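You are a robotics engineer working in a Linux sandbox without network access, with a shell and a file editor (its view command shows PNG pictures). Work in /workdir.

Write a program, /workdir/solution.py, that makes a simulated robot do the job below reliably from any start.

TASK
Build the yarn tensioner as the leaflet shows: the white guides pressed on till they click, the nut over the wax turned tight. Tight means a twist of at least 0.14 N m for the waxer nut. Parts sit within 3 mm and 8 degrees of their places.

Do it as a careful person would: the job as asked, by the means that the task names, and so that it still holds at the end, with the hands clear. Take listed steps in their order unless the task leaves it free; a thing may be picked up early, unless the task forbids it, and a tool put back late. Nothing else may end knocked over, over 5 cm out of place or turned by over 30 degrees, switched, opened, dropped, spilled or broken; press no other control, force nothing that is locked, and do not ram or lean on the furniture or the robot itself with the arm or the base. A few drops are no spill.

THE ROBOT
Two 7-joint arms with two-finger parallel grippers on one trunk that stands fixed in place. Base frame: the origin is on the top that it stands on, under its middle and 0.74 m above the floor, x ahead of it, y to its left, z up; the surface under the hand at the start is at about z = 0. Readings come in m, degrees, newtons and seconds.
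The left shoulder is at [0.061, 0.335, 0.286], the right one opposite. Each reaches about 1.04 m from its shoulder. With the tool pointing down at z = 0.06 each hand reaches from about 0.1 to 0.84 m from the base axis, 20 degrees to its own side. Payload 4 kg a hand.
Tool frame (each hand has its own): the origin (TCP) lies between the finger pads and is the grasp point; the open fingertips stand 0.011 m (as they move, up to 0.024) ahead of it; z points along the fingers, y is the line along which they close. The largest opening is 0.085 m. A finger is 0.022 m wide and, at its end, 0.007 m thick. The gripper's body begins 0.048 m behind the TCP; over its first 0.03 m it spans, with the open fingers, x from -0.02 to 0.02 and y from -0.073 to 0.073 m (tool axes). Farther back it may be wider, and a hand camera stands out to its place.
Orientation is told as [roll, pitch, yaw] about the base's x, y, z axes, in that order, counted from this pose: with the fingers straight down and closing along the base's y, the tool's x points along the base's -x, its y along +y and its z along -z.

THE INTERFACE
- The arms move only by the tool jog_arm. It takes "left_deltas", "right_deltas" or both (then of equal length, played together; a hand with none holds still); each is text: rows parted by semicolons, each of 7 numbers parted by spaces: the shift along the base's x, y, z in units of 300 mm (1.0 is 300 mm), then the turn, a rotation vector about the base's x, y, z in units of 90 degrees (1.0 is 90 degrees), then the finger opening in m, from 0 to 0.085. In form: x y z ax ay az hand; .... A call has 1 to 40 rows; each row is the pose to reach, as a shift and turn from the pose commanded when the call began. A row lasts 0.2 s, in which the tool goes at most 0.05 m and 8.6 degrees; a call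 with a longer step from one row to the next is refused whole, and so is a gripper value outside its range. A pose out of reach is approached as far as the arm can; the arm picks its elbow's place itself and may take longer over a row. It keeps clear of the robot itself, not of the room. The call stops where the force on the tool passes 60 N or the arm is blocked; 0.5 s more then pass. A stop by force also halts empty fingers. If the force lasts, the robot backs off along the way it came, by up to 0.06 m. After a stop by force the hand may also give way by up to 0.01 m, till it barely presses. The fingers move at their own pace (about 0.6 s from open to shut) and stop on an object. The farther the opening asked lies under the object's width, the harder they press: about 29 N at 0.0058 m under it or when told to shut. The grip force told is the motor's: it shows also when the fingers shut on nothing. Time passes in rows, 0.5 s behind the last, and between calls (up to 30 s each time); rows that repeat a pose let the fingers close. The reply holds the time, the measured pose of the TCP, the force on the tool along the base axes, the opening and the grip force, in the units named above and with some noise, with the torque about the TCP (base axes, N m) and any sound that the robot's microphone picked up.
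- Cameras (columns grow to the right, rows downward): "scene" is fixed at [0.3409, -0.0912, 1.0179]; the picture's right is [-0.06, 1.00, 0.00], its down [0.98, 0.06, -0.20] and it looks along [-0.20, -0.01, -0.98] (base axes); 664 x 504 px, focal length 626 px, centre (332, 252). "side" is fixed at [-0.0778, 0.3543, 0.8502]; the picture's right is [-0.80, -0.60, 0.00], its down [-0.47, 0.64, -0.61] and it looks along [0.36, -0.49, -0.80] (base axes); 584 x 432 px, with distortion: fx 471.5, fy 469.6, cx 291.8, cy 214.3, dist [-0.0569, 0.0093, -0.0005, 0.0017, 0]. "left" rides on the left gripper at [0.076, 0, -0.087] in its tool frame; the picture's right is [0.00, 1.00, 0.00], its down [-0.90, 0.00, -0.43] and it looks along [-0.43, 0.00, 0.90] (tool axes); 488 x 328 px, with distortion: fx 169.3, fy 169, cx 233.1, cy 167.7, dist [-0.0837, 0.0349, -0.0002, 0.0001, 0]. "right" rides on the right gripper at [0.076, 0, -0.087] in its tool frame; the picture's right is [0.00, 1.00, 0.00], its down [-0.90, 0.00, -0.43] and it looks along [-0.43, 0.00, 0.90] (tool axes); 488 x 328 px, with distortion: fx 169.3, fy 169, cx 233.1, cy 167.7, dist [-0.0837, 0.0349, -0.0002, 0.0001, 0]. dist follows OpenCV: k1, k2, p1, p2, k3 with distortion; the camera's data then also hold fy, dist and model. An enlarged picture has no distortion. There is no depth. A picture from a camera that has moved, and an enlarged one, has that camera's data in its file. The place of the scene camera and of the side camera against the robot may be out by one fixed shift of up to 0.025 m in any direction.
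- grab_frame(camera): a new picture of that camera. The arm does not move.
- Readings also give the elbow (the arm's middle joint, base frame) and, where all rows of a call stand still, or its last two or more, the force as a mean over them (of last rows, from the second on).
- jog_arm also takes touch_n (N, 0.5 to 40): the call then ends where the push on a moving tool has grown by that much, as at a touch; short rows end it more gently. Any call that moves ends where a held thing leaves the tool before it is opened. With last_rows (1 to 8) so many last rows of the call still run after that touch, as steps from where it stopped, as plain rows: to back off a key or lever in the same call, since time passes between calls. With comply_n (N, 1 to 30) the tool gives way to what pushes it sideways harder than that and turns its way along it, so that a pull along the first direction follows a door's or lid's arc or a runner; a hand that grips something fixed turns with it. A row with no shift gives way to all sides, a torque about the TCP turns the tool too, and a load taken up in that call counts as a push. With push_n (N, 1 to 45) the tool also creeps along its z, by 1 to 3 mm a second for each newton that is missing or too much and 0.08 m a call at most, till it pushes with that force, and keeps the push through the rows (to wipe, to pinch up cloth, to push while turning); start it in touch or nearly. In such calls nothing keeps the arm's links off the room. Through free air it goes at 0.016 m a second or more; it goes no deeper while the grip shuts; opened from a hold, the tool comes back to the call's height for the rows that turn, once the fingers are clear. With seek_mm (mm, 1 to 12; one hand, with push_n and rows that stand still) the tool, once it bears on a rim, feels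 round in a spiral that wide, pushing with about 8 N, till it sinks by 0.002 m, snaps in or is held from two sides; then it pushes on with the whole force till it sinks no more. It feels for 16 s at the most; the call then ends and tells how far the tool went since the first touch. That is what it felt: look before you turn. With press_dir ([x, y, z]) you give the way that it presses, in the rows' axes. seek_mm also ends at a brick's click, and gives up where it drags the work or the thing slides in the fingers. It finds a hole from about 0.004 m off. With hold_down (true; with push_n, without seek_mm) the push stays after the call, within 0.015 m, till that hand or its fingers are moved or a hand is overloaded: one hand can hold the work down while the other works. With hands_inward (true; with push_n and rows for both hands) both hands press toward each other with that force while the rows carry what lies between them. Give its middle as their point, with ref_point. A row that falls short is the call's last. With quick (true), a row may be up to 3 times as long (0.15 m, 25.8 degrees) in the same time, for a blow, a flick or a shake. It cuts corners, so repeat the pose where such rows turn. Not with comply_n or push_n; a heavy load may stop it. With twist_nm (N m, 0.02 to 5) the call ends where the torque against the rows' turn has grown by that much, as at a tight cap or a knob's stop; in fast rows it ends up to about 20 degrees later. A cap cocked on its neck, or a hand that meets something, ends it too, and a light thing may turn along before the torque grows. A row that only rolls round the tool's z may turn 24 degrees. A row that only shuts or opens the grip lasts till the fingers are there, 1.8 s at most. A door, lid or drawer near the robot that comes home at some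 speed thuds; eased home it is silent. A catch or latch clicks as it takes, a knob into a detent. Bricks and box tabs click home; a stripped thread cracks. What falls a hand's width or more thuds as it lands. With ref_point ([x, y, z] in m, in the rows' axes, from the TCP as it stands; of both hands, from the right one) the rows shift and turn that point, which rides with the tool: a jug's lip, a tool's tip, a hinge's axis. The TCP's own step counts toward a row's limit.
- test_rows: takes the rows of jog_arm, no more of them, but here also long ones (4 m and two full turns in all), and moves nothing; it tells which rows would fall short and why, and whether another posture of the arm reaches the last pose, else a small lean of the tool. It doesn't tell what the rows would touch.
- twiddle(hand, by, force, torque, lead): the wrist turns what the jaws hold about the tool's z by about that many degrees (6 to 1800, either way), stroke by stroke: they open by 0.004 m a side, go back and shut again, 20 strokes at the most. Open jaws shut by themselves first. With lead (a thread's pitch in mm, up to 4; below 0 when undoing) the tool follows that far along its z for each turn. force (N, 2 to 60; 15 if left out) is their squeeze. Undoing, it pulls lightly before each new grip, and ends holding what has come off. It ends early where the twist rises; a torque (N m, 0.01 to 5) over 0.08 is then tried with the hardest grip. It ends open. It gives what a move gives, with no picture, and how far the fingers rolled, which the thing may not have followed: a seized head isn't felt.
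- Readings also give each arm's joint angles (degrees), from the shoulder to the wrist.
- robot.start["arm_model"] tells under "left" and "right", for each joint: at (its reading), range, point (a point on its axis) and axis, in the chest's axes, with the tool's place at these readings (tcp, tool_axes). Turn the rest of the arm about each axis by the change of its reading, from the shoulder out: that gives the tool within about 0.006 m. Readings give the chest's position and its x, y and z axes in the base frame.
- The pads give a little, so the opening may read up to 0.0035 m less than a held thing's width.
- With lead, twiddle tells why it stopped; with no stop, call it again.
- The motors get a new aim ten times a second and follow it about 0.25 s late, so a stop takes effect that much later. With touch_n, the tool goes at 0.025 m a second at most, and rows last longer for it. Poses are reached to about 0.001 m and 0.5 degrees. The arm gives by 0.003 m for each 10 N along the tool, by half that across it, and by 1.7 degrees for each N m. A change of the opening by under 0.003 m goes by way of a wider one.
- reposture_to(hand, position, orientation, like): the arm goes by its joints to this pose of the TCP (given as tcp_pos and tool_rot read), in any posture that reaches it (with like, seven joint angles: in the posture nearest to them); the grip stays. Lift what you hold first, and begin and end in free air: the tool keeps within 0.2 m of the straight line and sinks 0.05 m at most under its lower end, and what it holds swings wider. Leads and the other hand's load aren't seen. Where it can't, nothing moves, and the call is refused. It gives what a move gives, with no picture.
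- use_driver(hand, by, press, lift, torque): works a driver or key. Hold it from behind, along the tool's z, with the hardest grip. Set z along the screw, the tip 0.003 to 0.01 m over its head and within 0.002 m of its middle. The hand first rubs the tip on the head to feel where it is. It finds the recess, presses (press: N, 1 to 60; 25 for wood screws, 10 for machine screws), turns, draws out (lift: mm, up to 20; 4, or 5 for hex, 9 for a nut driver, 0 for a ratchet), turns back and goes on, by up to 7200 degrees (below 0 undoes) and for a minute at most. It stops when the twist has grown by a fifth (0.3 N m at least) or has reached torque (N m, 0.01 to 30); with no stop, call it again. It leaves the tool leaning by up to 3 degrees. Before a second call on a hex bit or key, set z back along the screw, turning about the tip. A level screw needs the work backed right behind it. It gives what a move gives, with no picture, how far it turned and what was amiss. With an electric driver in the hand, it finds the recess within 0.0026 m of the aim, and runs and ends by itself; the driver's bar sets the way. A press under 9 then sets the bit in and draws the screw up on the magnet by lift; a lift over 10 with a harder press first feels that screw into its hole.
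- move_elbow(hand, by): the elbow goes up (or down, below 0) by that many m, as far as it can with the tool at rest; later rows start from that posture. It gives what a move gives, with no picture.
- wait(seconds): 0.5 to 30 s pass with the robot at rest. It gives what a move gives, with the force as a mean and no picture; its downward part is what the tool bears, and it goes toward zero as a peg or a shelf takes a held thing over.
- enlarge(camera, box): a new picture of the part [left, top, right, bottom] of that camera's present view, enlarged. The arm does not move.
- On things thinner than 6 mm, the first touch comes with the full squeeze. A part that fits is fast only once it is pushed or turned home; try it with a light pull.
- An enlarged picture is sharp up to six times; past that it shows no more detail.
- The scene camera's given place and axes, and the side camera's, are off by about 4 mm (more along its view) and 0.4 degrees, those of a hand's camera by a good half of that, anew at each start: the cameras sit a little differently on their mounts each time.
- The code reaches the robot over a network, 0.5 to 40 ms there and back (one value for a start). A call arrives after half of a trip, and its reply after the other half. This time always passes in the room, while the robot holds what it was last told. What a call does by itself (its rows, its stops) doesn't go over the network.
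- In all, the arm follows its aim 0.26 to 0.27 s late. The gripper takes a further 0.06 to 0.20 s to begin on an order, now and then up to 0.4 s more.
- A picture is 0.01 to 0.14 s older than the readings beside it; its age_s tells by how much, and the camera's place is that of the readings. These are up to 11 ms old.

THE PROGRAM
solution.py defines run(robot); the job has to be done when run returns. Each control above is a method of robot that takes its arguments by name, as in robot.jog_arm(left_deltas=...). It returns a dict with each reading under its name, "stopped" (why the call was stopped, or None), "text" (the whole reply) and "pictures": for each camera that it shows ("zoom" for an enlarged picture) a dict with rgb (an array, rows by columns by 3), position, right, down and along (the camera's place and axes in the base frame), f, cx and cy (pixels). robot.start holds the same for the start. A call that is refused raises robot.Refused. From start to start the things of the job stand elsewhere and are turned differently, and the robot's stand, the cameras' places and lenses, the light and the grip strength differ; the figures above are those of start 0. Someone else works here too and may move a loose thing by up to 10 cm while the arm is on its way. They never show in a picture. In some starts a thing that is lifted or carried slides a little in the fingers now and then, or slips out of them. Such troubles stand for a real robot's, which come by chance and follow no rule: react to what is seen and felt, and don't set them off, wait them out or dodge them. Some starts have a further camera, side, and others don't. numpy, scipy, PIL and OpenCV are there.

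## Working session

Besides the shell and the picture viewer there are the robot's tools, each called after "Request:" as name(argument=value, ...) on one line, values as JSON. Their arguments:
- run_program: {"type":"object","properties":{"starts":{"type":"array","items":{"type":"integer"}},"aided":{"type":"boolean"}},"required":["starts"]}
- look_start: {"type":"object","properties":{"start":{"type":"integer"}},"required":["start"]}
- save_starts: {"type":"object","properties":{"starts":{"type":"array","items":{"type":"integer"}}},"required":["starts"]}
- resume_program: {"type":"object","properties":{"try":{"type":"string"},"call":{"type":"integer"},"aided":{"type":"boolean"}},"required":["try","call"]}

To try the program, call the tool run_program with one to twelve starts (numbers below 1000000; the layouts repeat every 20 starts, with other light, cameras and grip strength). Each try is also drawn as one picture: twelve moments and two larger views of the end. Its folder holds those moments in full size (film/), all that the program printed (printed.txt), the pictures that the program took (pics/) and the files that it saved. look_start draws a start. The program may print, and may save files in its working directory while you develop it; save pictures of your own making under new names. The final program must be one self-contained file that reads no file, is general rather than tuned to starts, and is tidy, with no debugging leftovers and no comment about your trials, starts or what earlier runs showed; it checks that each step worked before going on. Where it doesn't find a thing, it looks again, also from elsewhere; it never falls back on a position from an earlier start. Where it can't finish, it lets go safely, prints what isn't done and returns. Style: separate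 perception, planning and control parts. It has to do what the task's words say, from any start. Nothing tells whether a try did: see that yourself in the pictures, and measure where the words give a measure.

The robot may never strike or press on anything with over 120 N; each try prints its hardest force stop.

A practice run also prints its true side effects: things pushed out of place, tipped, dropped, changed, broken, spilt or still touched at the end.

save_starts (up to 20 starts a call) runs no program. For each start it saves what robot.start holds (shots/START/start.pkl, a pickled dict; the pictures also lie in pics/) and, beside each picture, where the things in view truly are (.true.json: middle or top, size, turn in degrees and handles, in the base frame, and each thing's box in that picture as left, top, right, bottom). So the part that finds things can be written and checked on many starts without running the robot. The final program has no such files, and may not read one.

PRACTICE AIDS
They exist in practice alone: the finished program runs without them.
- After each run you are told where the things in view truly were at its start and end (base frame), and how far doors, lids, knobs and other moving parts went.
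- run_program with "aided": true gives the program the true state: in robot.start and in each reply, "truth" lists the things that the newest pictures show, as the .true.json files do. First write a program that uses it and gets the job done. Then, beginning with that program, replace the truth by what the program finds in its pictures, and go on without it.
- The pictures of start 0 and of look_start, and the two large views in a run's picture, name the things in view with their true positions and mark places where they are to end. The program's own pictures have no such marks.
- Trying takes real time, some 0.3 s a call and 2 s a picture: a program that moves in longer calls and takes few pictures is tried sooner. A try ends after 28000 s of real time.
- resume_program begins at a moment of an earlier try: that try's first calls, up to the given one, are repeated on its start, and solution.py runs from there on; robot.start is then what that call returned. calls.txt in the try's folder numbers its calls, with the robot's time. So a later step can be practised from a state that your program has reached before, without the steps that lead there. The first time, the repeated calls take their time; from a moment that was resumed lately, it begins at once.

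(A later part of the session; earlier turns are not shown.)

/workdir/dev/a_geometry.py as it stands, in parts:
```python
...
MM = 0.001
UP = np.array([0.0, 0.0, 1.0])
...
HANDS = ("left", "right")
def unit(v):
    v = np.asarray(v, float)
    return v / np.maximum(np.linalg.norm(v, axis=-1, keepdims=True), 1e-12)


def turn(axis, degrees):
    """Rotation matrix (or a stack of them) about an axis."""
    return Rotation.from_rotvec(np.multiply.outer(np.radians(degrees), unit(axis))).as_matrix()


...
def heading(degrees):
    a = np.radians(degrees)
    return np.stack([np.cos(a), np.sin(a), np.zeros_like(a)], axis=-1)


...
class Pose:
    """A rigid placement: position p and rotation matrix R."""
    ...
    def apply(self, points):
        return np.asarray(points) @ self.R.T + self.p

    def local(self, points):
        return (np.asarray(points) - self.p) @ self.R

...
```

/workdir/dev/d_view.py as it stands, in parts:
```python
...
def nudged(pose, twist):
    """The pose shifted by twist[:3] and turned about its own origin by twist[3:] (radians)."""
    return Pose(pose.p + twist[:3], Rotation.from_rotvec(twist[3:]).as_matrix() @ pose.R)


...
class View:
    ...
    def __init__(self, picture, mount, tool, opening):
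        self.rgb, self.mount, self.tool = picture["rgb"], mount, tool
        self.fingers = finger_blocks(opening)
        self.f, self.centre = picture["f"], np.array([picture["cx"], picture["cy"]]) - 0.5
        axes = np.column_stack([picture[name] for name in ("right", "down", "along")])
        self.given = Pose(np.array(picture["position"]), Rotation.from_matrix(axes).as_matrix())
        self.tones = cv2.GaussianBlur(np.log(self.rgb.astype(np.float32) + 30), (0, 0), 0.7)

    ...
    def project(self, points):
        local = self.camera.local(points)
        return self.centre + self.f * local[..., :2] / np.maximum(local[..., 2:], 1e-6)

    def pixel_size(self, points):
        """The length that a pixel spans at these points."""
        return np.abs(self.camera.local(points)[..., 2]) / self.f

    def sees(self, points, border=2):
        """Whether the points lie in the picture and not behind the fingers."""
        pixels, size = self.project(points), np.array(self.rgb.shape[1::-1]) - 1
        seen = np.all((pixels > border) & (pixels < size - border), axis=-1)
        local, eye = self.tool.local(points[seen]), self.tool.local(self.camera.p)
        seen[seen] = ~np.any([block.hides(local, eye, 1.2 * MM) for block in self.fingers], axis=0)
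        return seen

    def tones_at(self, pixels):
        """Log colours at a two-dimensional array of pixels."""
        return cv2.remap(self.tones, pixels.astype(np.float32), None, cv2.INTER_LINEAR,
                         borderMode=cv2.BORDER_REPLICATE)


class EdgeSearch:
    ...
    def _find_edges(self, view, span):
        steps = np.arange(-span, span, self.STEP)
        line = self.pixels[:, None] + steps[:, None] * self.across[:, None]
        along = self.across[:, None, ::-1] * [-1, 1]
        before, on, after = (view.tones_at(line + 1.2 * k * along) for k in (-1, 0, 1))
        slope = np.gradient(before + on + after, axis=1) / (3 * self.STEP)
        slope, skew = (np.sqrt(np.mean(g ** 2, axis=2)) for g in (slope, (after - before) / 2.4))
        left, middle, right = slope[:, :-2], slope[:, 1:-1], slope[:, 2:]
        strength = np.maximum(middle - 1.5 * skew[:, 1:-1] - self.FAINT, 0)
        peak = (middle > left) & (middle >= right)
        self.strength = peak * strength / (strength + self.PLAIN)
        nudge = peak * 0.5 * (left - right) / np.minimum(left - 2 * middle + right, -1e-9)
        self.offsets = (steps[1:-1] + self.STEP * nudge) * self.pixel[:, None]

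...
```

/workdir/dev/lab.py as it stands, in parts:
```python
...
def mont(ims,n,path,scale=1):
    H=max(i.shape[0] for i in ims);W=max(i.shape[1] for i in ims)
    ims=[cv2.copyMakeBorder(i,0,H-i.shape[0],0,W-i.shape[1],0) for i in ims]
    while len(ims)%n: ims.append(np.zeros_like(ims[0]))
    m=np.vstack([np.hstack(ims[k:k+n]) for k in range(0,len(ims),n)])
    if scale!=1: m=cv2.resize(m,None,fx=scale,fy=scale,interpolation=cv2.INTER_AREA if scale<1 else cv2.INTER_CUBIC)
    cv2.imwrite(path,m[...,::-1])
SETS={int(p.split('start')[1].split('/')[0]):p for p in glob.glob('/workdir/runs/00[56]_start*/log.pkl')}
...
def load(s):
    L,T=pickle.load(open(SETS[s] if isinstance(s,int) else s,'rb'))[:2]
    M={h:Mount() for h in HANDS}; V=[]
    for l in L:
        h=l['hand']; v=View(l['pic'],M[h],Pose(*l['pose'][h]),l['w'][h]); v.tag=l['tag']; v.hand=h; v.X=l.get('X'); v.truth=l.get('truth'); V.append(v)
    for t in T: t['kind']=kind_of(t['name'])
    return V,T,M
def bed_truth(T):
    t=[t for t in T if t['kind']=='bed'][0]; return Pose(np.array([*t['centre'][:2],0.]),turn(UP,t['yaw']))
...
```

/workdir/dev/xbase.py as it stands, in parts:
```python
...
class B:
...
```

View /workdir/tmp/a.png

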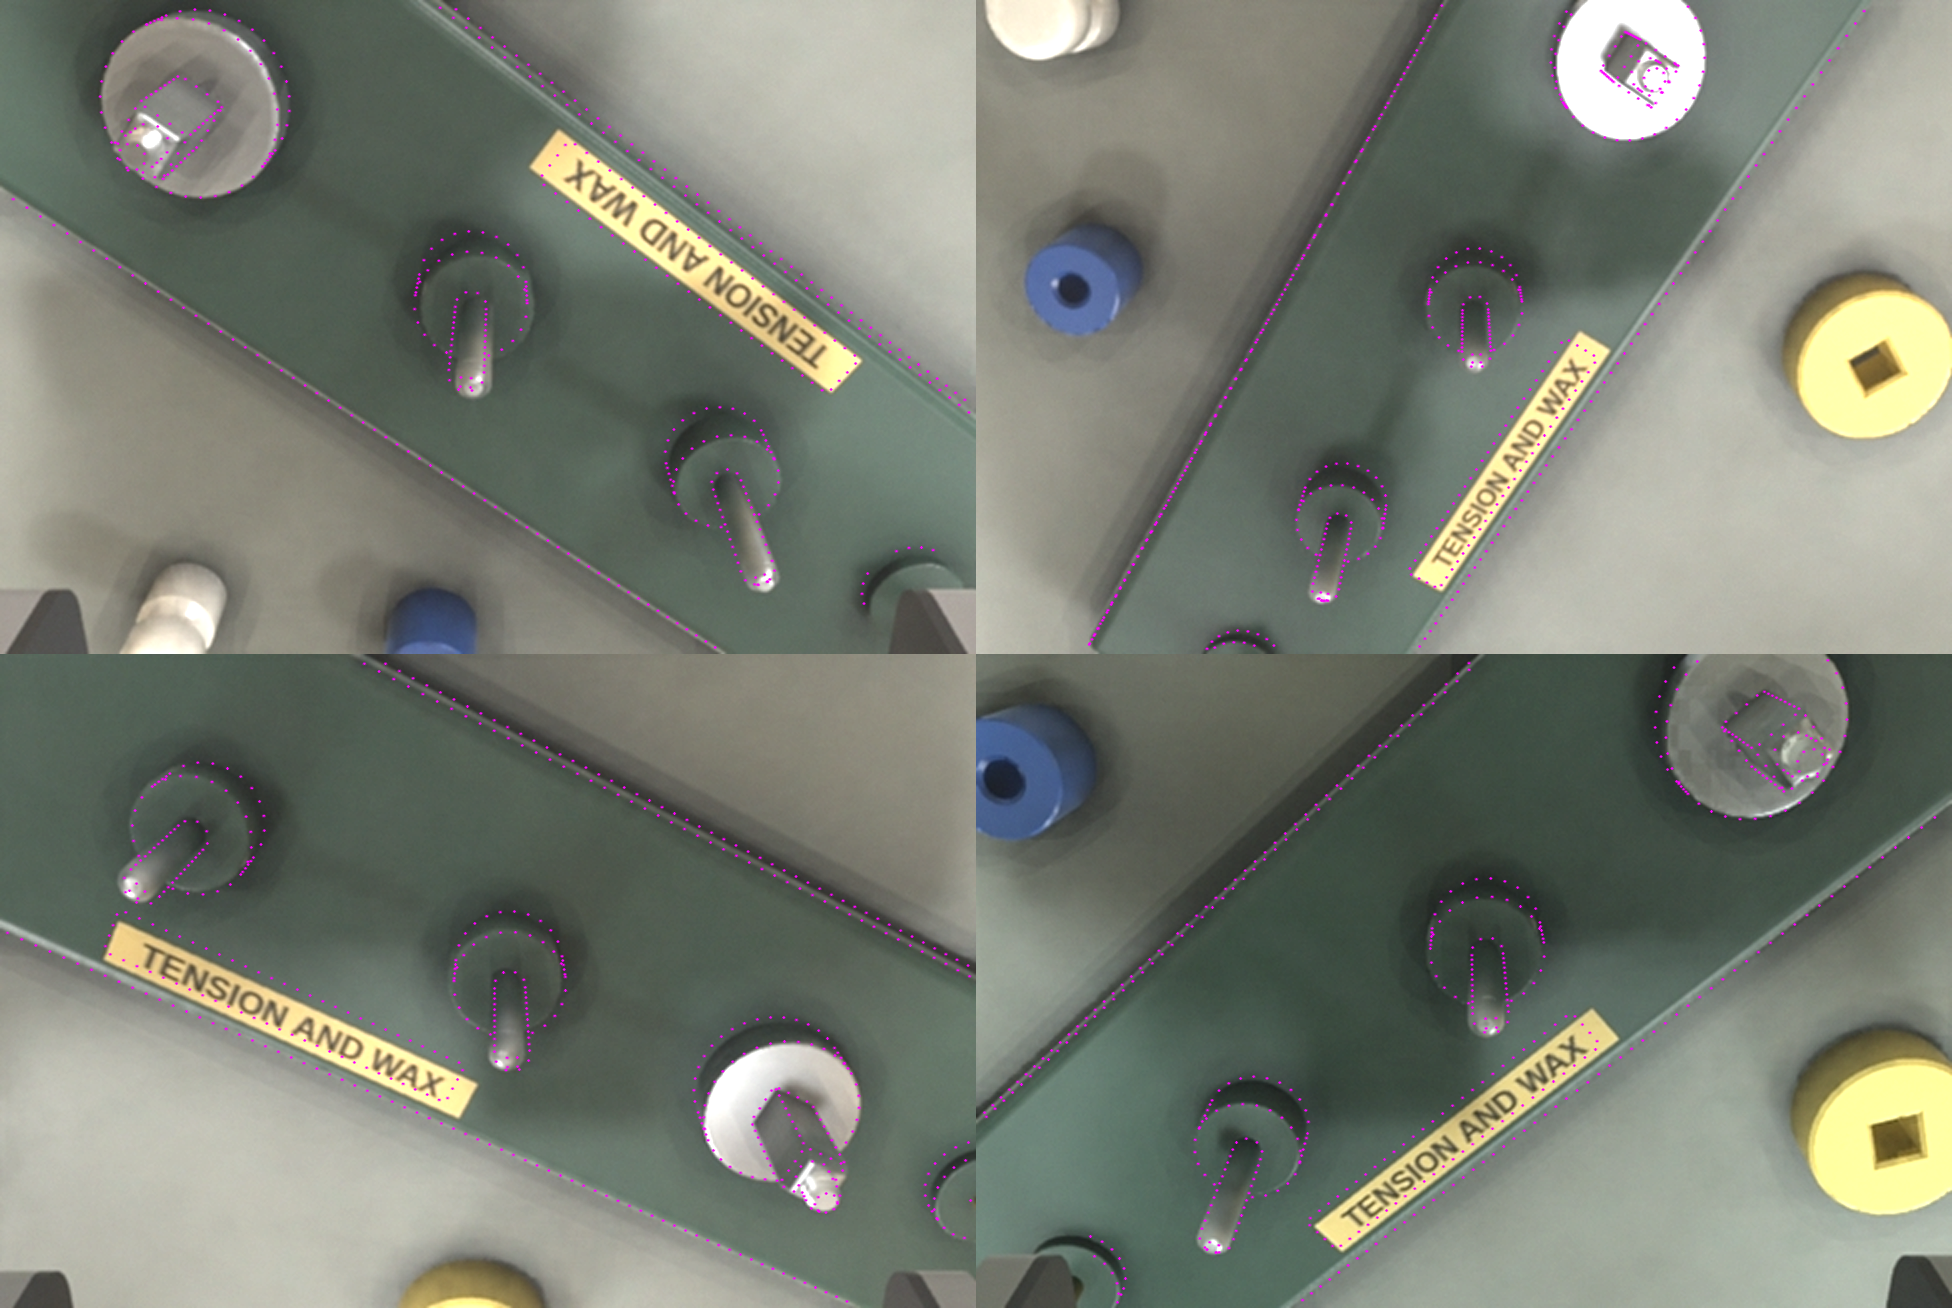

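```bash
cd /workdir; python - <<'E'
s=open('dev/d_view.py').read()
s=s.replace("""self.tones = cv2.GaussianBlur(np.log(self.rgb.astype(np.float32) + 30), (0, 0), 0.7)""","""self.tones = cv2.GaussianBlur(self.rgb.astype(np.float32) + 30, (0, 0), 0.7)""")
s=s.replace('"""Log colours at a two-dimensional array of pixels."""','"""Colours, lifted a little off black, at a two-dimensional array of pixels."""')
s=s.replace("""        left, middle, right = slope[:, :-2], slope[:, 1:-1], slope[:, 2:]
        strength = np.maximum(middle - 1.5 * skew[:, 1:-1] - self.FAINT, 0)
""","""        left, middle, right = slope[:, :-2], slope[:, 1:-1], slope[:, 2:]
        strength = np.maximum((slope - 1.5 * skew) / on.mean(axis=2) - self.FAINT, 0)[:, 1:-1]
""")
open('dev/d_view.py','w').write(s)
E
cat > tmp/t2.py <<'E'
exec(open('/workdir/dev/lab.py').read())
from scipy.optimize import least_squares
from scipy.sparse import lil_matrix
G0=np.array([-71.5,9.5,-36,-27,14.])
def corners(g): return np.array([[g[0],g[2],g[4]],[g[1],g[2],g[4]],[g[1],g[3],g[4]],[g[0],g[3],g[4]]])*MM
OBS=[];B0={}
for s in sorted(SETS):
    V,T,M=load(s); B=bed_truth(T); B0[s]=B; n=0
    for v in V:
        if v.tag not in('bed','bedz','survey'): continue
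        C=B.apply(corners(G0))
        if not v.sees(np.vstack([C+d for d in np.vstack([np.eye(3),-np.eye(3)])*0.005]),4).all() or v.pixel_size(C).max()>1.3e-3: continue
        u=v.project(C); I=v.tones[...,0]
        # shift search
        t=np.linspace(.12,.88,12)[:,None]
        def prof(u,span):
            out=[]
            for i in range(4):
                a,b=u[i],u[(i+1)%4]; d=unit(b-a); nn=np.array([-d[1],d[0]]); nn*=np.sign(nn@(a-u.mean(0)))
                st=np.arange(-span,span,.25); P=(a+(b-a)*t); 
                g=-np.gradient(v.tones_at(P[:,None]+st[:,None]*nn)[...,0],axis=1); out.append((P,nn,st,g))
            return out
        px=v.pixel_size(C).mean()
        m=np.zeros(I.shape,np.uint8); r=int(0.007/px)+2
        cv2.fillConvexPoly(m,np.round(u).astype(np.int32),1); k=cv2.dilate(m,np.ones((3,3)),iterations=2)-m
        K=m/m.sum()-k/k.sum(); ys,xs=np.nonzero(K); Y=v.tones[...,0]-v.tones[...,2]
        Yp=np.pad(Y,r,mode='edge'); sc=cv2.matchTemplate(Yp[ys.min():ys.max()+1+2*r,xs.min():xs.max()+1+2*r],K[ys.min():ys.max()+1,xs.min():xs.max()+1].astype(np.float32),cv2.TM_CCORR)
        if sc.max()<15: continue
        dy,dx=np.unravel_index(sc.argmax(),sc.shape); u=u+[dx-r,dy-r]
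        lines=[];ok=True
        for P,nn,st,g in prof(u,1.6e-3/px+1):
            j=np.clip(g.argmax(1),1,len(st)-2); ii=np.arange(len(j)); l,c,rr=g[ii,j-1],g[ii,j],g[ii,j+1]
            o=st[j]+.25*.5*(l-rr)/np.minimum(l-2*c+rr,-1e-6); Q=P+o[:,None]*nn
            co=np.polyfit(t[:,0],o,1); e=np.abs(np.polyval(co,t[:,0])-o)
            if e.max()>.6: ok=False
            lines.append(np.array([P[0]+np.polyval(co,t[0,0])*nn,P[-1]+np.polyval(co,t[-1,0])*nn]))
        if ok: OBS.append((s,v.hand,v.given,v.f,v.centre,np.array(lines),v.tag)); n+=1
    print(s,n,end='; ')
pickle.dump((OBS,B0),open('tmp/label.pkl','wb'))
E
python tmp/t2.py
cat > tmp/t3.py <<'E'
exec(open('/workdir/dev/lab.py').read())
from scipy.optimize import least_squares
OBS,B0=pickle.load(open('tmp/label.pkl','rb')); S=sorted(B0)
G0=np.array([-71.5,9.5,-36,-27,14.])
def corners(g): return np.array([[g[0],g[2],g[4]],[g[1],g[2],g[4]],[g[1],g[3],g[4]],[g[0],g[3],g[4]]])*MM
I=Pose(np.zeros(3),np.eye(3))
def bed(s,x): return Pose(B0[s].p+[x[0]*MM,x[1]*MM,0],turn(UP,x[2])@B0[s].R)
def res(s,g,x):
    C=bed(s,x).apply(corners(g)); out=[x[:3]/.3]; F={}
    for i,h in enumerate(HANDS):
        e=x[3+6*i:9+6*i]; out+=[e[:3]/2.3,e[3:]/4.]; F[h]=nudged(I,e*1e-3)
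    for o in OBS:
        if o[0]!=s: continue
        l=(o[2]@F[o[1]]).local(C); u=o[4]+o[3]*l[:,:2]/l[:,2:]
        d=unit(np.roll(u,-1,0)-u); nn=d[:,::-1]*[-1,1]
        r=np.einsum('ijk,ik->ij',o[5]-u[:,None],nn); r[[1,3]]=r[[1,3]].mean(1,keepdims=True); out.append(r.ravel()/.2)
    return np.concatenate(out)
g=G0.copy(); X={s:np.zeros(15) for s in S}
for it in range(6):
    H=np.zeros((5,5)); b=np.zeros(5); keep={}; rr=[]
    for s in S:
        z=np.r_[g,X[s]]; r=res(s,g,X[s]); J=np.stack([(res(s,(z+1e-3*e)[:5],(z+1e-3*e)[5:])-r)/1e-3 for e in np.eye(20)],1)
        w=1/(1+(r/2.5)**2) if it>1 else np.ones(len(r)); w[:15]=1; A=J.T@(w[:,None]*J); c=-J.T@(w*r); Di=np.linalg.inv(A[5:,5:])
        H+=A[:5,:5]-A[:5,5:]@Di@A[5:,:5]; b+=c[:5]-A[:5,5:]@Di@c[5:]; keep[s]=(Di,A,c); rr.append(r[15:])
    dg=np.linalg.solve(H,b); g+=dg
    for s in S: Di,A,c=keep[s]; X[s]+=Di@(c[5:]-A[5:,:5]@dg)
print(g,np.sqrt(np.diag(np.linalg.inv(H))),'rms px',.2*np.sqrt(np.mean(np.concatenate(rr)**2)),np.median(np.abs(np.concatenate(rr)))*.2)
for s,r in zip(S,rr): print(s,X[s],len(r)//8,round(.2*r.std(),2),np.sqrt(np.diag(keep[s][0]))[[0,3,5,6,8]])
pickle.dump({s:(bed(s,X[s]),X[s][3:9]*1e-3,X[s][9:]*1e-3) for s in S},open('tmp/cal.pkl','wb'))
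E
python tmp/t3.py
```

```text
0 6; 1 19; 2 12; 3 15; 4 15; 5 13; 6 15; 7 11; 8 18; 9 15; 10 18; 11 15; 12 12; 13 4; 14 16; 15 12; [-70.46   9.93 -35.88 -26.61  15.79] [0.08 0.08 0.08 0.08 0.08] rms px 0.7141523768028122 0.235725172199023
0 [-0.56 -0.19 -0.33  2.51  4.84 -0.72  2.02 -4.95  3.48 -1.96  0.01  0.09 -9.    5.75  0.33] 6 0.23 [0.12 0.73 0.36 1.31 2.31]
1 [-0.15  1.06  0.03 -1.69  0.74  4.61 -2.29  7.93  0.34 -4.64 -0.86 -2.02 -5.58  8.43  5.3 ] 19 0.76 [0.04 0.15 0.16 0.65 0.27]
2 [ 0.73 -0.23  0.24 -0.18 -0.94  1.76 -1.83  2.19  3.75  1.04 -1.13  0.47  1.54 -3.55 -4.69] 12 0.63 [0.07 0.13 0.24 1.28 0.44]
3 [ 0.88  0.3  -0.25 -0.86 -1.63 -2.92  0.41  1.14  1.11 -2.56  3.31 -1.22  6.44 -0.91  5.8 ] 15 0.89 [0.03 0.13 0.12 0.75 0.36]
4 [-0.14 -0.05  0.07 -0.27 -0.13 -0.32  0.86  5.94  0.45 -2.37  3.14 -1.79  4.92  2.63 -0.32] 15 0.61 [0.04 0.33 0.17 1.11 0.57]
5 [ 0.37  0.33 -0.46 -1.77 -0.76 -1.05  4.54  6.36  0.81 -0.48 -4.24 -1.79 -5.97  1.45  1.36] 13 0.87 [0.05 0.31 0.21 1.82 0.6 ]
6 [-0.   -0.52  0.24  1.12 -2.03  0.93 -8.76 -3.71 -2.76 -2.79  2.46  1.63 16.46  4.41  5.27] 15 0.52 [0.06 0.16 0.23 1.1  0.33]
7 [ 0.07 -0.33 -0.23 -2.07 -2.35 -3.7  -1.23  8.55 -0.04 -2.03 -2.93 -3.68  1.03  2.29  0.46] 11 0.72 [0.04 0.39 0.23 1.84 0.66]
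8 [ -0.04   0.31   0.51   3.53  -4.51   2.03 -13.86  -7.67  -3.42   0.36   1.27   1.77   4.37   1.64   0.06] 18 0.91 [0.05 0.13 0.13 0.94 0.25]
9 [ -0.77  -1.66   0.11   1.17  -0.96  -1.56  -4.56   0.25   3.63  -5.92   3.3   -0.32   0.6   19.68 -14.43] 15 0.82 [0.04 0.12 0.12 0.78 0.28]
10 [ 0.55  1.23  0.44 -0.28 -1.37  3.13 -1.45 -1.69  2.88 -2.68  0.48 -0.21  3.33  1.81 -2.46] 18 0.5 [0.04 0.13 0.14 0.82 0.35]
11 [ 0.72 -0.09  0.34  0.97  0.32  2.44 -4.82 -3.72 -0.62 -0.76 -1.23 -2.9  -4.49  2.64 -0.62] 15 0.46 [0.04 0.12 0.16 0.74 0.41]
12 [ 0.43 -0.28  0.25 -2.67  0.16  1.88 -0.52 -0.88 -3.45 -1.88  1.42 -3.81 -3.44  0.2   1.65] 12 0.7 [0.07 0.36 0.2  2.11 0.89]
13 [ 0.03  0.01  0.12  0.27 -2.24  2.64 -1.82 -4.44 -0.36 -0.51 -0.51  7.72 -0.76  0.85 -0.84] 4 0.16 [0.3  0.48 0.51 1.66 0.93]
14 [ -0.63  -0.39   0.28  -1.46   2.18   2.02  -2.24  -4.39   3.72   0.74  -5.54  -1.01 -15.18   6.66   1.33] 16 0.87 [0.04 0.11 0.12 0.89 0.27]
15 [ -0.63  -0.67   0.56  -1.29   2.96  -1.94   5.9   -1.63  -4.66  -1.7   -2.94   3.06 -12.38   0.94  -4.61] 12 0.56 [0.06 0.43 0.28 1.5  0.47]
```

```bash
cd /workdir; cat >> tmp/t3.py <<'E'
for s in (8,9,14):
    r=res(s,g,X[s])[15:].reshape(-1,8)*.2
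    for o,q in zip([o for o in OBS if o[0]==s],r):
        px=o[2].local(bed(s,X[s]).apply(corners(g))).mean(0)[2]/o[3]*1e3
        print(s,o[1],o[6],round(px,2),q[[0,1,4,5,2,6]])
E
python tmp/t3.py | tail -50; python - <<'E'
import pickle
L,T,am=pickle.load(open('/workdir/runs/006_start9/log.pkl','rb'))
print({k:v for k,v in L[3]['pic'].items() if k!='rgb'})
print([l['pic'].get('age_s') for l in L])
E
```

```text
15 [ -0.63  -0.67   0.56  -1.29   2.96  -1.94   5.9   -1.63  -4.66  -1.7   -2.94   3.06 -12.38   0.94  -4.61] 12 0.56 [0.06 0.43 0.28 1.5  0.47]
8 left survey 0.92 [-0.6  -0.05  0.18  0.53  0.23  0.23]
8 left survey 1.15 [0.21 0.46 0.08 0.25 0.   0.6 ]
8 left survey 1.15 [ 0.99  1.07 -0.62 -0.17  0.21  0.2 ]
8 left survey 0.93 [ 1.05  1.65 -1.33 -0.7  -0.23  0.26]
8 left bed 0.8 [ 0.36  0.83 -0.28 -0.11  0.23  0.03]
8 left bedz 0.38 [ 0.61  1.34 -1.47 -0.74  0.26 -0.16]
8 left bed 0.98 [ 1.45  1.51 -0.84 -0.58  0.31  0.04]
8 left bed 0.91 [ 2.37  2.85 -2.27 -1.77  0.84  0.16]
8 left bedz 0.43 [ 4.19  5.26 -4.92 -3.9   1.69 -0.07]
8 right survey 1.12 [ 0.15  0.13  0.84  1.05 -0.05  0.01]
8 right survey 1.12 [-0.07  0.08  0.93  0.54  0.05  0.13]
8 right survey 0.93 [ 0.06 -0.1   0.81  0.6   0.07  0.15]
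8 right bed 0.84 [ 0.13  0.01  0.31  0.13 -0.4   0.32]
8 right bedz 0.4 [-0.26 -0.38  0.51 -0.09 -0.38  0.19]
8 right bed 1.09 [ 0.    0.38  0.18  0.48 -0.01 -0.16]
8 right bedz 0.51 [-0.02 -0.3   0.26  0.13 -0.02 -0.25]
8 right bed 0.87 [-0.3  -0.39  0.6   0.65  0.02  0.03]
8 right bedz 0.42 [-0.52 -0.76  0.62  0.7  -0.29 -0.07]
9 left survey 1.09 [ 0.21 -0.93  0.    0.01 -0.21 -0.09]
9 left survey 1.09 [-0.25  0.06  0.27  0.59  0.3  -0.45]
9 left survey 0.84 [-0.31  0.55 -0.07 -0.71  0.06 -0.46]
9 left bed 0.84 [-0.05  0.07 -0.15 -0.03  0.26 -0.24]
9 left bedz 0.4 [-0.24 -0.04 -0.47 -0.02  0.48 -0.66]
9 left bed 1.09 [-0.2  -0.15  0.03 -0.06  0.14 -0.1 ]
9 left bedz 0.52 [-0.18  0.12 -0.39 -0.13 -0.1   0.02]
9 left bed 0.87 [-0.08  0.12 -0.35  0.    0.15  0.05]
9 left bedz 0.41 [-0.02  0.32 -0.57 -0.37  0.24 -0.02]
9 right survey 1.09 [ 2.96  1.05 -0.92 -3.01 -0.61 -0.01]
9 right bed 0.92 [ 0.22 -0.91  0.9  -0.28 -0.69  0.21]
9 right bedz 0.43 [ 0.74 -1.82  1.43 -0.97 -1.75  0.12]
9 right bed 1.01 [-0.21 -1.56  1.78  0.33 -0.25  0.07]
9 right bedz 0.48 [-0.3  -3.48  3.36  0.   -0.47 -0.17]
9 right bed 0.78 [-0.47 -2.3   2.35  0.51 -0.31  0.49]
14 left survey 1.09 [-0.74  0.12 -0.17  0.74 -0.02 -0.12]
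14 left survey 1.08 [ 0.28 -0.3   0.22 -0.28 -0.08  0.04]
14 left survey 0.83 [ 0.05  0.57 -0.65 -0.4   0.1  -0.14]
14 left bed 0.84 [ 0.12  0.14 -0.13 -0.21  0.14 -0.01]
14 left bedz 0.4 [ 0.05 -0.11 -0.34 -0.59 -0.05 -0.14]
14 left bed 1.08 [ 0.03 -0.17 -0.08  0.03  0.06 -0.11]
14 left bedz 0.51 [-0.05  0.02 -0.08 -0.25  0.04 -0.28]
14 left bed 0.88 [ 0.38 -0.08 -0.41 -0.41 -0.04  0.08]
14 left bedz 0.42 [ 0.64  0.64 -1.07 -1.09 -0.07  0.05]
14 right survey 1.08 [ 1.06  0.21 -0.38 -0.43 -0.17 -0.01]
14 right survey 1.09 [-0.21 -0.11  0.56  0.38  0.16  0.38]
14 right bed 0.92 [-0.4  -1.17  1.4   0.93 -0.27  1.98]
14 right bedz 0.43 [-0.8  -2.13  2.44  1.32 -0.79  3.82]
14 right bed 1.04 [-0.37 -0.63  1.23  1.11  1.2  -0.04]
14 right bedz 0.49 [-1.35 -1.37  1.69  1.51  2.06 -0.28]
14 right bed 0.78 [-1.43 -1.69  2.21  1.73  0.86  0.67]
{'position': array([0.3437, 0.3602, 0.2974]), 'right': array([ 0.0051, -1.    , -0.0028]), 'down': array([-0.6357, -0.0054,  0.7719]), 'along': array([-0.7719, -0.0021, -0.6357]), 'f': 288.1, 'cx': 65.8, 'cy': 300.6, 'age_s': 0.032}
[0.02, 0.021, 0.045, 0.032, 0.043, 0.02, 0.048, 0.025, 0.044, 0.02, 0.033, 0.043, 0.045, 0.021, 0.031, 0.032, 0.042, 0.028, 0.038, 0.044, 0.02, 0.019, 0.029, 0.039, 0.049, 0.027, 0.047, 0.049, 0.026, 0.036, 0.046, 0.048, 0.035, 0.047, 0.033, 0.051, 0.018, 0.029, 0.025, 0.029, 0.04, 0.026, 0.032, 0.019, 0.035, 0.031]
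```

```bash
cd /workdir; python - <<'E'
import pickle,numpy as np
for s in (8,9,14,3,5,7):
    L,T,am=pickle.load(open(f'/workdir/runs/006_start{s}/log.pkl','rb'))
    last={t['name']+str(i):t for i,t in enumerate(T)}
    prev=None
    for i,l in enumerate(L):
        b=[t for t in (l['truth'] or []) if 'bed' in t['name']]
        if b:
            k=(b[0]['centre'],b[0]['yaw'])
            if k!=prev: print(s,i,l['tag'],l['hand'],k)
            prev=k
E
```

```text
8 0 start left ([0.218, -0.075, 0.032], 60.0)
9 0 start left ([0.295, -0.01, 0.032], -90.0)
14 0 start left ([0.298, -0.17, 0.032], -91.0)
3 0 start left ([0.321, -0.028, 0.032], -89.0)
5 0 start left ([0.333, -0.049, 0.032], -14.0)
7 0 start left ([0.234, -0.203, 0.032], 173.0)
```

```bash
cd /workdir; cat > tmp/t4.py <<'E'
exec(open('/workdir/dev/lab.py').read())
from scipy.optimize import least_squares
OBS,B0=pickle.load(open('tmp/label.pkl','rb')); S=sorted(B0)
def corners(g): return np.array([[g[0],g[2],g[4]],[g[1],g[2],g[4]],[g[1],g[3],g[4]],[g[0],g[3],g[4]]])*MM
I=Pose(np.zeros(3),np.eye(3))
def bed(s,x): return Pose(B0[s].p+np.array([x[0],x[1],x[3]])*MM,turn(UP,x[2])@B0[s].R)
g=np.array([-70,10,-35.75,-26.75,15.8])
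def res(x,s,h,tags):
    C=bed(s,x).apply(corners(g)); e=x[4:]; out=[x[:4]/5,e[:3]/2.3,e[3:]/4.]; F=nudged(I,e*1e-3)
    for o in OBS:
        if o[0]!=s or o[1]!=h or o[6] not in tags: continue
        l=(o[2]@F).local(C); u=o[4]+o[3]*l[:,:2]/l[:,2:]
        d=unit(np.roll(u,-1,0)-u); nn=d[:,::-1]*[-1,1]
        r=np.einsum('ijk,ik->ij',o[5]-u[:,None],nn); r[[1,3]]=r[[1,3]].mean(1,keepdims=True); out.append(r.ravel()/.2)
    return np.concatenate(out)
for s in S:
  for h in HANDS:
    for tags in (('bed','bedz','survey'),):
        f=least_squares(res,np.zeros(10),args=(s,h,tags)); r=f.fun[10:].reshape(-1,8)*.2
        if len(r)<5: continue
        print(s,h[0],len(r),f.x,round(r.std(),2))
        if s in(8,14):
            for o,q in zip([o for o in OBS if o[0]==s and o[1]==h],r): print('      ',o[6],q[[0,1,4,5,2,6]])
E
python tmp/t4.py
```

```text
1 l 10 [-0.28  1.79  0.05  1.6  -0.8   1.39  2.4  -3.28  4.58 -0.25] 0.22
1 r 9 [ 0.45 -0.08 -0.01  0.63 -2.9  -0.26 -0.21 -1.7   4.23  5.08] 0.21
2 l 5 [ 1.36 -0.26  0.07  1.02 -0.53  0.31  1.3   0.42  3.31  2.95] 0.27
2 r 7 [-0.44 -0.26  0.27 -0.49  0.62 -1.76  2.6  -1.12 -5.32 -5.22] 0.21
3 l 8 [ 1.15  0.8  -0.31  2.95 -1.39 -1.37 -4.55 -2.91  2.01  3.82] 0.24
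3 r 7 [ 0.29 -0.9  -0.22  2.06 -1.14  3.91 -1.1   5.49 -1.63  3.37] 0.23
4 l 7 [-0.17  0.58 -0.31  4.07  1.18 -0.42 -4.11 -7.65 -0.97  4.76] 0.21
4 r 8 [ 0.16 -0.6   0.09  0.86 -1.15  2.73 -1.12  3.85 -0.48 -0.48] 0.23
5 l 6 [-1.17 -0.47 -0.43 -1.53  0.28 -2.53 -1.34 -2.53  1.4   2.1 ] 0.12
5 r 7 [ 0.53  0.63 -0.46  0.46  0.56 -3.06 -0.53 -1.21 -2.43  0.97] 0.18
6 l 7 [ 0.66 -1.37  0.23  1.46 -0.36 -1.11  2.25 -4.74  2.8  -0.33] 0.24
6 r 8 [-0.25  0.22  0.12  0.93 -1.63 -1.25  1.21  2.81 -1.8   4.16] 0.23
7 l 5 [-0.88  0.8   0.01  3.25 -1.58 -1.82 -4.22 -8.38  9.28 -5.61] 0.15
7 r 6 [ 0.25 -0.4  -0.65 -0.62 -1.12 -3.92 -2.02 -1.45 -2.09  6.27] 0.15
8 l 9 [ 1.38  0.08  0.52  0.97  1.77 -0.23  3.66  1.07 -2.02 -4.91] 0.19
       survey [0.25 0.45 0.32 0.27 0.29 0.16]
       survey [0.25 0.34 0.53 0.52 0.32 0.29]
       survey [ 0.52  0.37  0.27  0.49  0.35 -0.01]
       survey [ 0.25  0.28  0.3   0.35 -0.01  0.17]
       bed [0.22 0.29 0.48 0.3  0.02 0.04]
       bedz [ 0.34  0.23  0.12  0.12 -0.18 -0.14]
       bed [0.28 0.34 0.49 0.79 0.06 0.37]
       bed [0.51 0.48 0.24 0.19 0.03 0.15]
       bedz [ 0.27  0.23  0.38  0.25 -0.01 -0.09]
8 r 9 [-0.39  0.25  0.52  0.67  0.7   1.73  1.98  5.06 -0.07  0.68] 0.22
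       survey [0.63 0.64 0.53 0.76 0.16 0.23]
       survey [0.25 0.46 0.76 0.43 0.11 0.32]
       survey [0.58 0.56 0.43 0.33 0.08 0.44]
       bed [ 0.34  0.29  0.3   0.19 -0.15  0.16]
       bedz [ 0.19  0.22  0.5   0.04  0.15 -0.15]
       bed [ 0.15  0.62  0.17  0.55  0.03 -0.1 ]
       bedz [ 0.29  0.22  0.25  0.28  0.06 -0.11]
       bed [0.13 0.12 0.34 0.47 0.14 0.09]
       bedz [ 0.39  0.32  0.07  0.32 -0.03  0.06]
9 l 9 [-0.74 -1.73 -0.    1.28  0.63  0.   -1.55 -2.3   2.58  4.78] 0.19
9 r 6 [ 0.56 -0.12 -0.01 -0.89 -1.63  0.8   0.53 -5.86 -2.03  7.14] 0.17
10 l 9 [ 0.59  1.77  0.37  1.82  0.09 -0.36  1.51 -0.71 -3.35  4.33] 0.22
10 r 9 [ 1.01  0.62  0.47  0.63 -1.19  1.01  1.65  5.83 -2.49 -2.87] 0.23
11 l 8 [ 0.84 -0.3   0.32  1.36  0.83  1.05  1.66 -3.83 -2.93 -0.79] 0.28
11 r 7 [-0.36  0.15  0.43  0.64  0.21 -1.99 -0.65 -6.41 -3.12 -3.53] 0.17
12 l 5 [-1.46 -0.2   0.13 -1.54 -3.26 -0.65  0.06 -2.93  1.49  0.73] 0.15
12 r 7 [ 0.69 -0.2   0.1  -0.11 -1.01  2.05 -2.51 -0.05 -3.18  1.56] 0.22
14 l 9 [-0.73 -0.26  0.25  1.43 -1.81  2.33  1.57 -3.38 -2.67  4.89] 0.17
       survey [-0.33  0.53 -0.32  0.58  0.15  0.14]
       survey [ 0.57 -0.01  0.17 -0.33 -0.03  0.27]
       survey [-0.14  0.32 -0.02  0.17  0.04  0.25]
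       bed [0.13 0.15 0.16 0.07 0.16 0.13]
       bedz [ 0.08 -0.09  0.26 -0.02 -0.01  0.17]
       bed [ 0.12 -0.09  0.07  0.15  0.13 -0.05]
       bedz [ 0.15  0.19  0.24  0.01  0.19 -0.15]
       bed [ 0.09 -0.31  0.06  0.13  0.02  0.07]
       bedz [ 0.04  0.16 -0.05  0.06  0.06  0.01]
14 r 7 [ 1.42 -0.21  0.36  2.59  3.11 -1.85  1.45 -0.23 -3.32  2.46] 0.18
       survey [ 0.55 -0.02  0.06  0.31  0.38  0.31]
       survey [ 0.11  0.5   0.08  0.22  0.53 -0.03]
       bed [ 0.1  -0.04  0.25  0.41  0.08  0.14]
       bedz [ 0.26  0.25  0.02  0.22 -0.04 -0.06]
       bed [0.39 0.12 0.54 0.44 0.15 0.18]
       bedz [ 0.26  0.23  0.22  0.1  -0.17  0.17]
       bed [ 0.19  0.28  0.4   0.31  0.13 -0.04]
15 l 5 [-1.53 -1.35  0.55  0.66 -2.28  1.6  -0.01  0.59  5.38 -1.37] 0.16
15 r 7 [ 0.01 -0.92  0.59  0.88 -1.79 -0.47  3.65 -3.97  2.04 -4.59] 0.24
```

```bash
cd /workdir; cat > tmp/t3.py <<'E'
exec(open('/workdir/dev/lab.py').read())
OBS,B0=pickle.load(open('tmp/label.pkl','rb')); S=[(s,h) for s in sorted(B0) for h in HANDS if sum(o[0]==s and o[1]==h and o[6]!='survey' for o in OBS)>=3]
G0=np.array([-70,10,-36,-27,16.,0])
def corners(g): return np.array([[g[0],g[2],g[4]],[g[1],g[2],g[4]],[g[1],g[3],g[4]],[g[0],g[3],g[4]]])*MM
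I=Pose(np.zeros(3),np.eye(3))
def bed(s,x): return Pose(B0[s].p+x[:3]*MM,Rotation.from_rotvec(np.radians(x[3:6])).as_matrix()@B0[s].R)
def res(sh,g,x):
    s,h=sh; C=bed(s,x).apply(corners(g)); e=x[6:]; out=[x[:3]/1.,x[3:5]/.15,x[5:6]/.35,e[:3]/2.,e[3:]/4.]; F=nudged(I,e*1e-3)
    for o in OBS:
        if o[0]!=s or o[1]!=h: continue
        l=(o[2]@F).local(C); u=o[4]+o[3]*l[:,:2]/l[:,2:]
        d=unit(np.roll(u,-1,0)-u); nn=d[:,::-1]*[-1,1]; nn*=np.sign(np.sum(nn*(u-u.mean(0)),1))[:,None]
        r=np.einsum('ijk,ik->ij',o[5]-u[:,None],nn); r[[1,3]]=r[[1,3]].mean(1,keepdims=True); r[[0,2]]-=g[5]; out.append(r.ravel()/(.2 if o[6]!='survey' else .35))
    return np.concatenate(out)
g=G0.copy(); X={s:np.zeros(12) for s in S}; n=6
for it in range(5):
    H=np.zeros((n,n)); b=np.zeros(n); keep={}; rr=[]
    for s in S:
        z=np.r_[g,X[s]]; r=res(s,g,X[s]); J=np.stack([(res(s,(z+1e-3*e)[:n],(z+1e-3*e)[n:])-r)/1e-3 for e in np.eye(n+12)],1)
        w=1/(1+(r/2.5)**2) if it>1 else np.ones(len(r)); w[:12]=1; A=J.T@(w[:,None]*J); c=-J.T@(w*r); Di=np.linalg.inv(A[n:,n:])
        H+=A[:n,:n]-A[:n,n:]@Di@A[n:,:n]; b+=c[:n]-A[:n,n:]@Di@c[n:]; keep[s]=(Di,A,c); rr.append(r[12:])
    dg=np.linalg.solve(H,b); g+=dg
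    for s in S: Di,A,c=keep[s]; X[s]+=Di@(c[n:]-A[n:,:n]@dg)
print(g,np.sqrt(np.diag(np.linalg.inv(H))),'rms px',.2*np.sqrt(np.mean(np.concatenate(rr)**2)),np.median(np.abs(np.concatenate(rr)))*.2)
A=np.array([X[s] for s in S]); print(len(S),A.mean(0),A.std(0),np.sqrt(np.diag(keep[S[3]][0])),sep='\n')
pickle.dump({s:(bed(s[0],X[s]),X[s][6:]*1e-3) for s in S},open('tmp/cal.pkl','wb'))
E
python tmp/t3.py
cat > tmp/t5.py <<'E'
exec(open('/workdir/dev/lab.py').read())
CAL=pickle.load(open('tmp/cal.pkl','rb'))
def slope(v,P,D):
    "edge strength across direction D at points P (..,3)"
    u=v.project(P); t=unit(v.project(P+1e-4*D)-u); n=t[...,::-1]*[-1,1]
    sh=u.shape; u=u.reshape(-1,sh[-2],2); n=n.reshape(u.shape)
    a,b=v.tones_at(u+.5*n),v.tones_at(u-.5*n); g=np.sqrt(np.mean((a-b)**2,-1))/((a+b).mean(-1)/2)
    return (g/(g+.05)).reshape(sh[:-1])
RS=np.arange(0,19,.1); ZS=np.arange(10,70,.25); ang=np.arange(0,360,12.)
XS={'p-':-122,'a':-62,'b':4,'w':67,'p+':122}
acc={}; 
YS=np.arange(35,43,.05); Z2=np.arange(-2,20,.1)
def add(k,val,w):
    a=acc.setdefault(k,[0,0]); a[0]=a[0]+val; a[1]=a[1]+w
for s in sorted(SETS):
    V,T,M=load(s)
    for v in V:
        if (s,v.hand) not in CAL or v.tag not in('bed','bedz'): continue
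        B,v.mount.error=CAL[s,v.hand]
        if v.tag=='bedz' or 1:
          for k,x in XS.items():
            if not v.sees(B.apply(np.array([[x+a,b,z] for a in(-12,12) for b in(-12,12) for z in(15,30)])*MM)).all(): continue
            # centre and height scan of the boss circle
            r,z0=(16,27) if k=='w' else (11,27 if k in 'ab' else 20)
            dx,dz,dr=np.meshgrid(np.arange(-2.5,2.6,.25),np.arange(-2.5,2.6,.25),np.arange(-1.5,1.1,.25),indexing='ij')
            P=(np.stack([x+dx,0*dx,z0+dz],-1)[...,None,:]+(r+dr)[...,None,None]*heading(ang))*MM
            add('c'+k,slope(v,B.apply(P),heading(ang+90)@B.R.T).mean(-1),1)
        for sg in(-1,1):
          for ax in(0,1):
            y,z=np.meshgrid(YS,Z2); t=np.linspace(-1,1,9)
            P=np.stack(np.broadcast_arrays(t*120,sg*y[...,None],z[...,None]) if ax==0 else np.broadcast_arrays(sg*(100+y[...,None]),t*30,z[...,None]),-1)*MM
            ok=v.sees(B.apply(P[110,100]),14)
            if ok.sum()>2: add(f'e{ax}{sg}',slope(v,B.apply(P[:,:,ok]),B.R[:,ax]).mean(-1),1)
ims=[]
for k,(a,n) in acc.items():
    a=a/n
    if k[0]=='c':
        i=np.unravel_index(a.argmax(),a.shape); print(k,n,'dx',-2.5+.25*i[0],'dz',-2.5+.25*i[1],'dr',-1.5+.25*i[2],a.max().round(2))
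    else:
        im=cv2.applyColorMap(np.uint8(255*a/a.max()),cv2.COLORMAP_TURBO)[::-1,:,::-1]; im=cv2.resize(im,None,fx=2,fy=4)
        for y in range(35,43): cv2.line(im,(int((y-35)*40),0),(int((y-35)*40),10),(255,255,255)); cv2.putText(im,str(y),(int((y-35)*40)-6,24),0,.4,(255,255,255))
        for z in range(0,20,2): cv2.line(im,(0,int((20-z)*40)),(10,int((20-z)*40)),(255,255,255)); cv2.putText(im,str(z),(12,int((20-z)*40)+4),0,.4,(255,255,255))
        ims.append(im); print(k,n)
mont(ims,4,'tmp/a.png')
E
time python tmp/t5.py
```

```text
[-70.26   9.99 -35.65 -26.76  16.39   0.32] [0.19 0.19 0.19 0.19 0.25 0.02] rms px 0.1546300247014847 0.09460745161702666
29
[ 0.01 -0.09 -0.   -0.01 -0.01  0.11 -0.54 -0.35 -0.27 -2.43  0.22  0.86]
[0.84 0.79 0.64 0.07 0.06 0.28 1.46 1.82 2.13 3.4  2.91 3.19]
[0.07 0.07 0.45 0.12 0.13 0.08 0.14 0.33 0.43 1.65 0.54 0.56]Traceback (most recent call last):
  File "/workdir/tmp/t5.py", line 33, in <module>
    if ok.sum()>2: add(f'e{ax}{sg}',slope(v,B.apply(P[:,:,ok]),B.R[:,ax]).mean(-1),1)
                                    ~~~~~^^^^^^^^^^^^^^^^^^^^^^^^^^^^^^^^
  File "/workdir/tmp/t5.py", line 7, in slope
    a,b=v.tones_at(u+.5*n),v.tones_at(u-.5*n); g=np.sqrt(np.mean((a-b)**2,-1))/((a+b).mean(-1)/2)
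        ~~~~~~~~~~^^^^^^^^
  File "d_view", line 64, in tones_at
cv2.error: OpenCV(4.12.0) /io/opencv/modules/imgproc/src/imgwarp.cpp:1713: error: (-215:Assertion failed) dst.cols < SHRT_MAX && dst.rows < SHRT_MAX && src.cols < SHRT_MAX && src.rows < SHRT_MAX in function 'remap'


real	0m1.415s
user	0m1.231s
sys	0m0.447s
```

View /workdir/tmp/a.png

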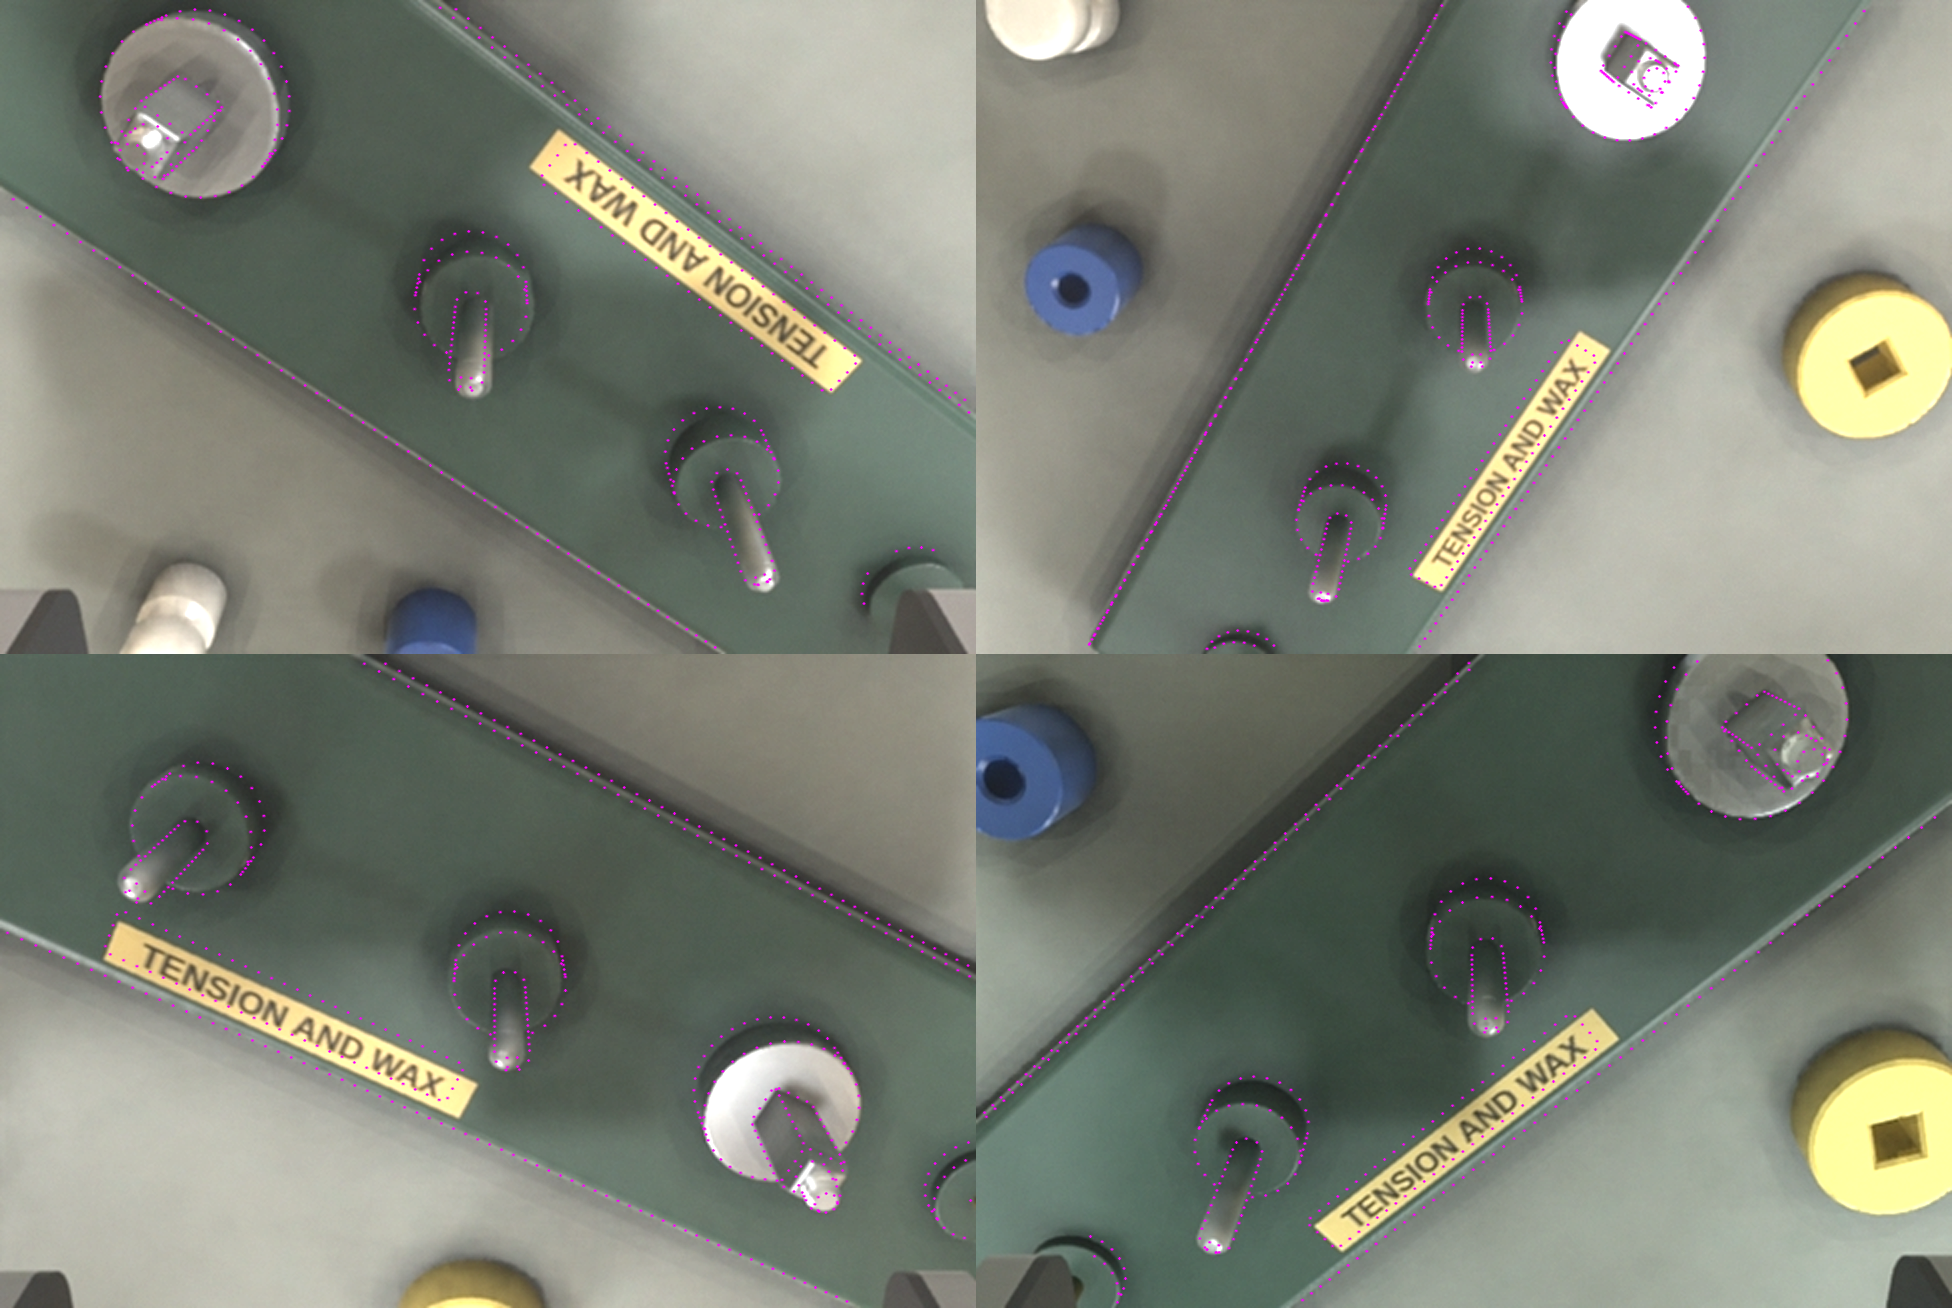

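```bash
cd /workdir; sed -i 's/u=u.reshape(-1,sh\[-2\],2); n=n.reshape(u.shape)/u=u.reshape(sh[0],-1,2); n=n.reshape(u.shape)/' tmp/t5.py; time python tmp/t5.py
```

```text
cp- 60 dx 1.0 dz 0.25 dr -0.25 0.45
ca 148 dx -0.25 dz -0.25 dr 0.0 0.45
cb 174 dx -1.0 dz 0.0 dr 0.0 0.45
cw 135 dx 0.0 dz -0.25 dr 0.0 0.78
cp+ 54 dx -0.25 dz 0.5 dr -0.25 0.45
e0-1 174
e1-1 80
e01 174
e11 83
real	1m24.577s
user	1m26.675s
sys	0m3.840s
```

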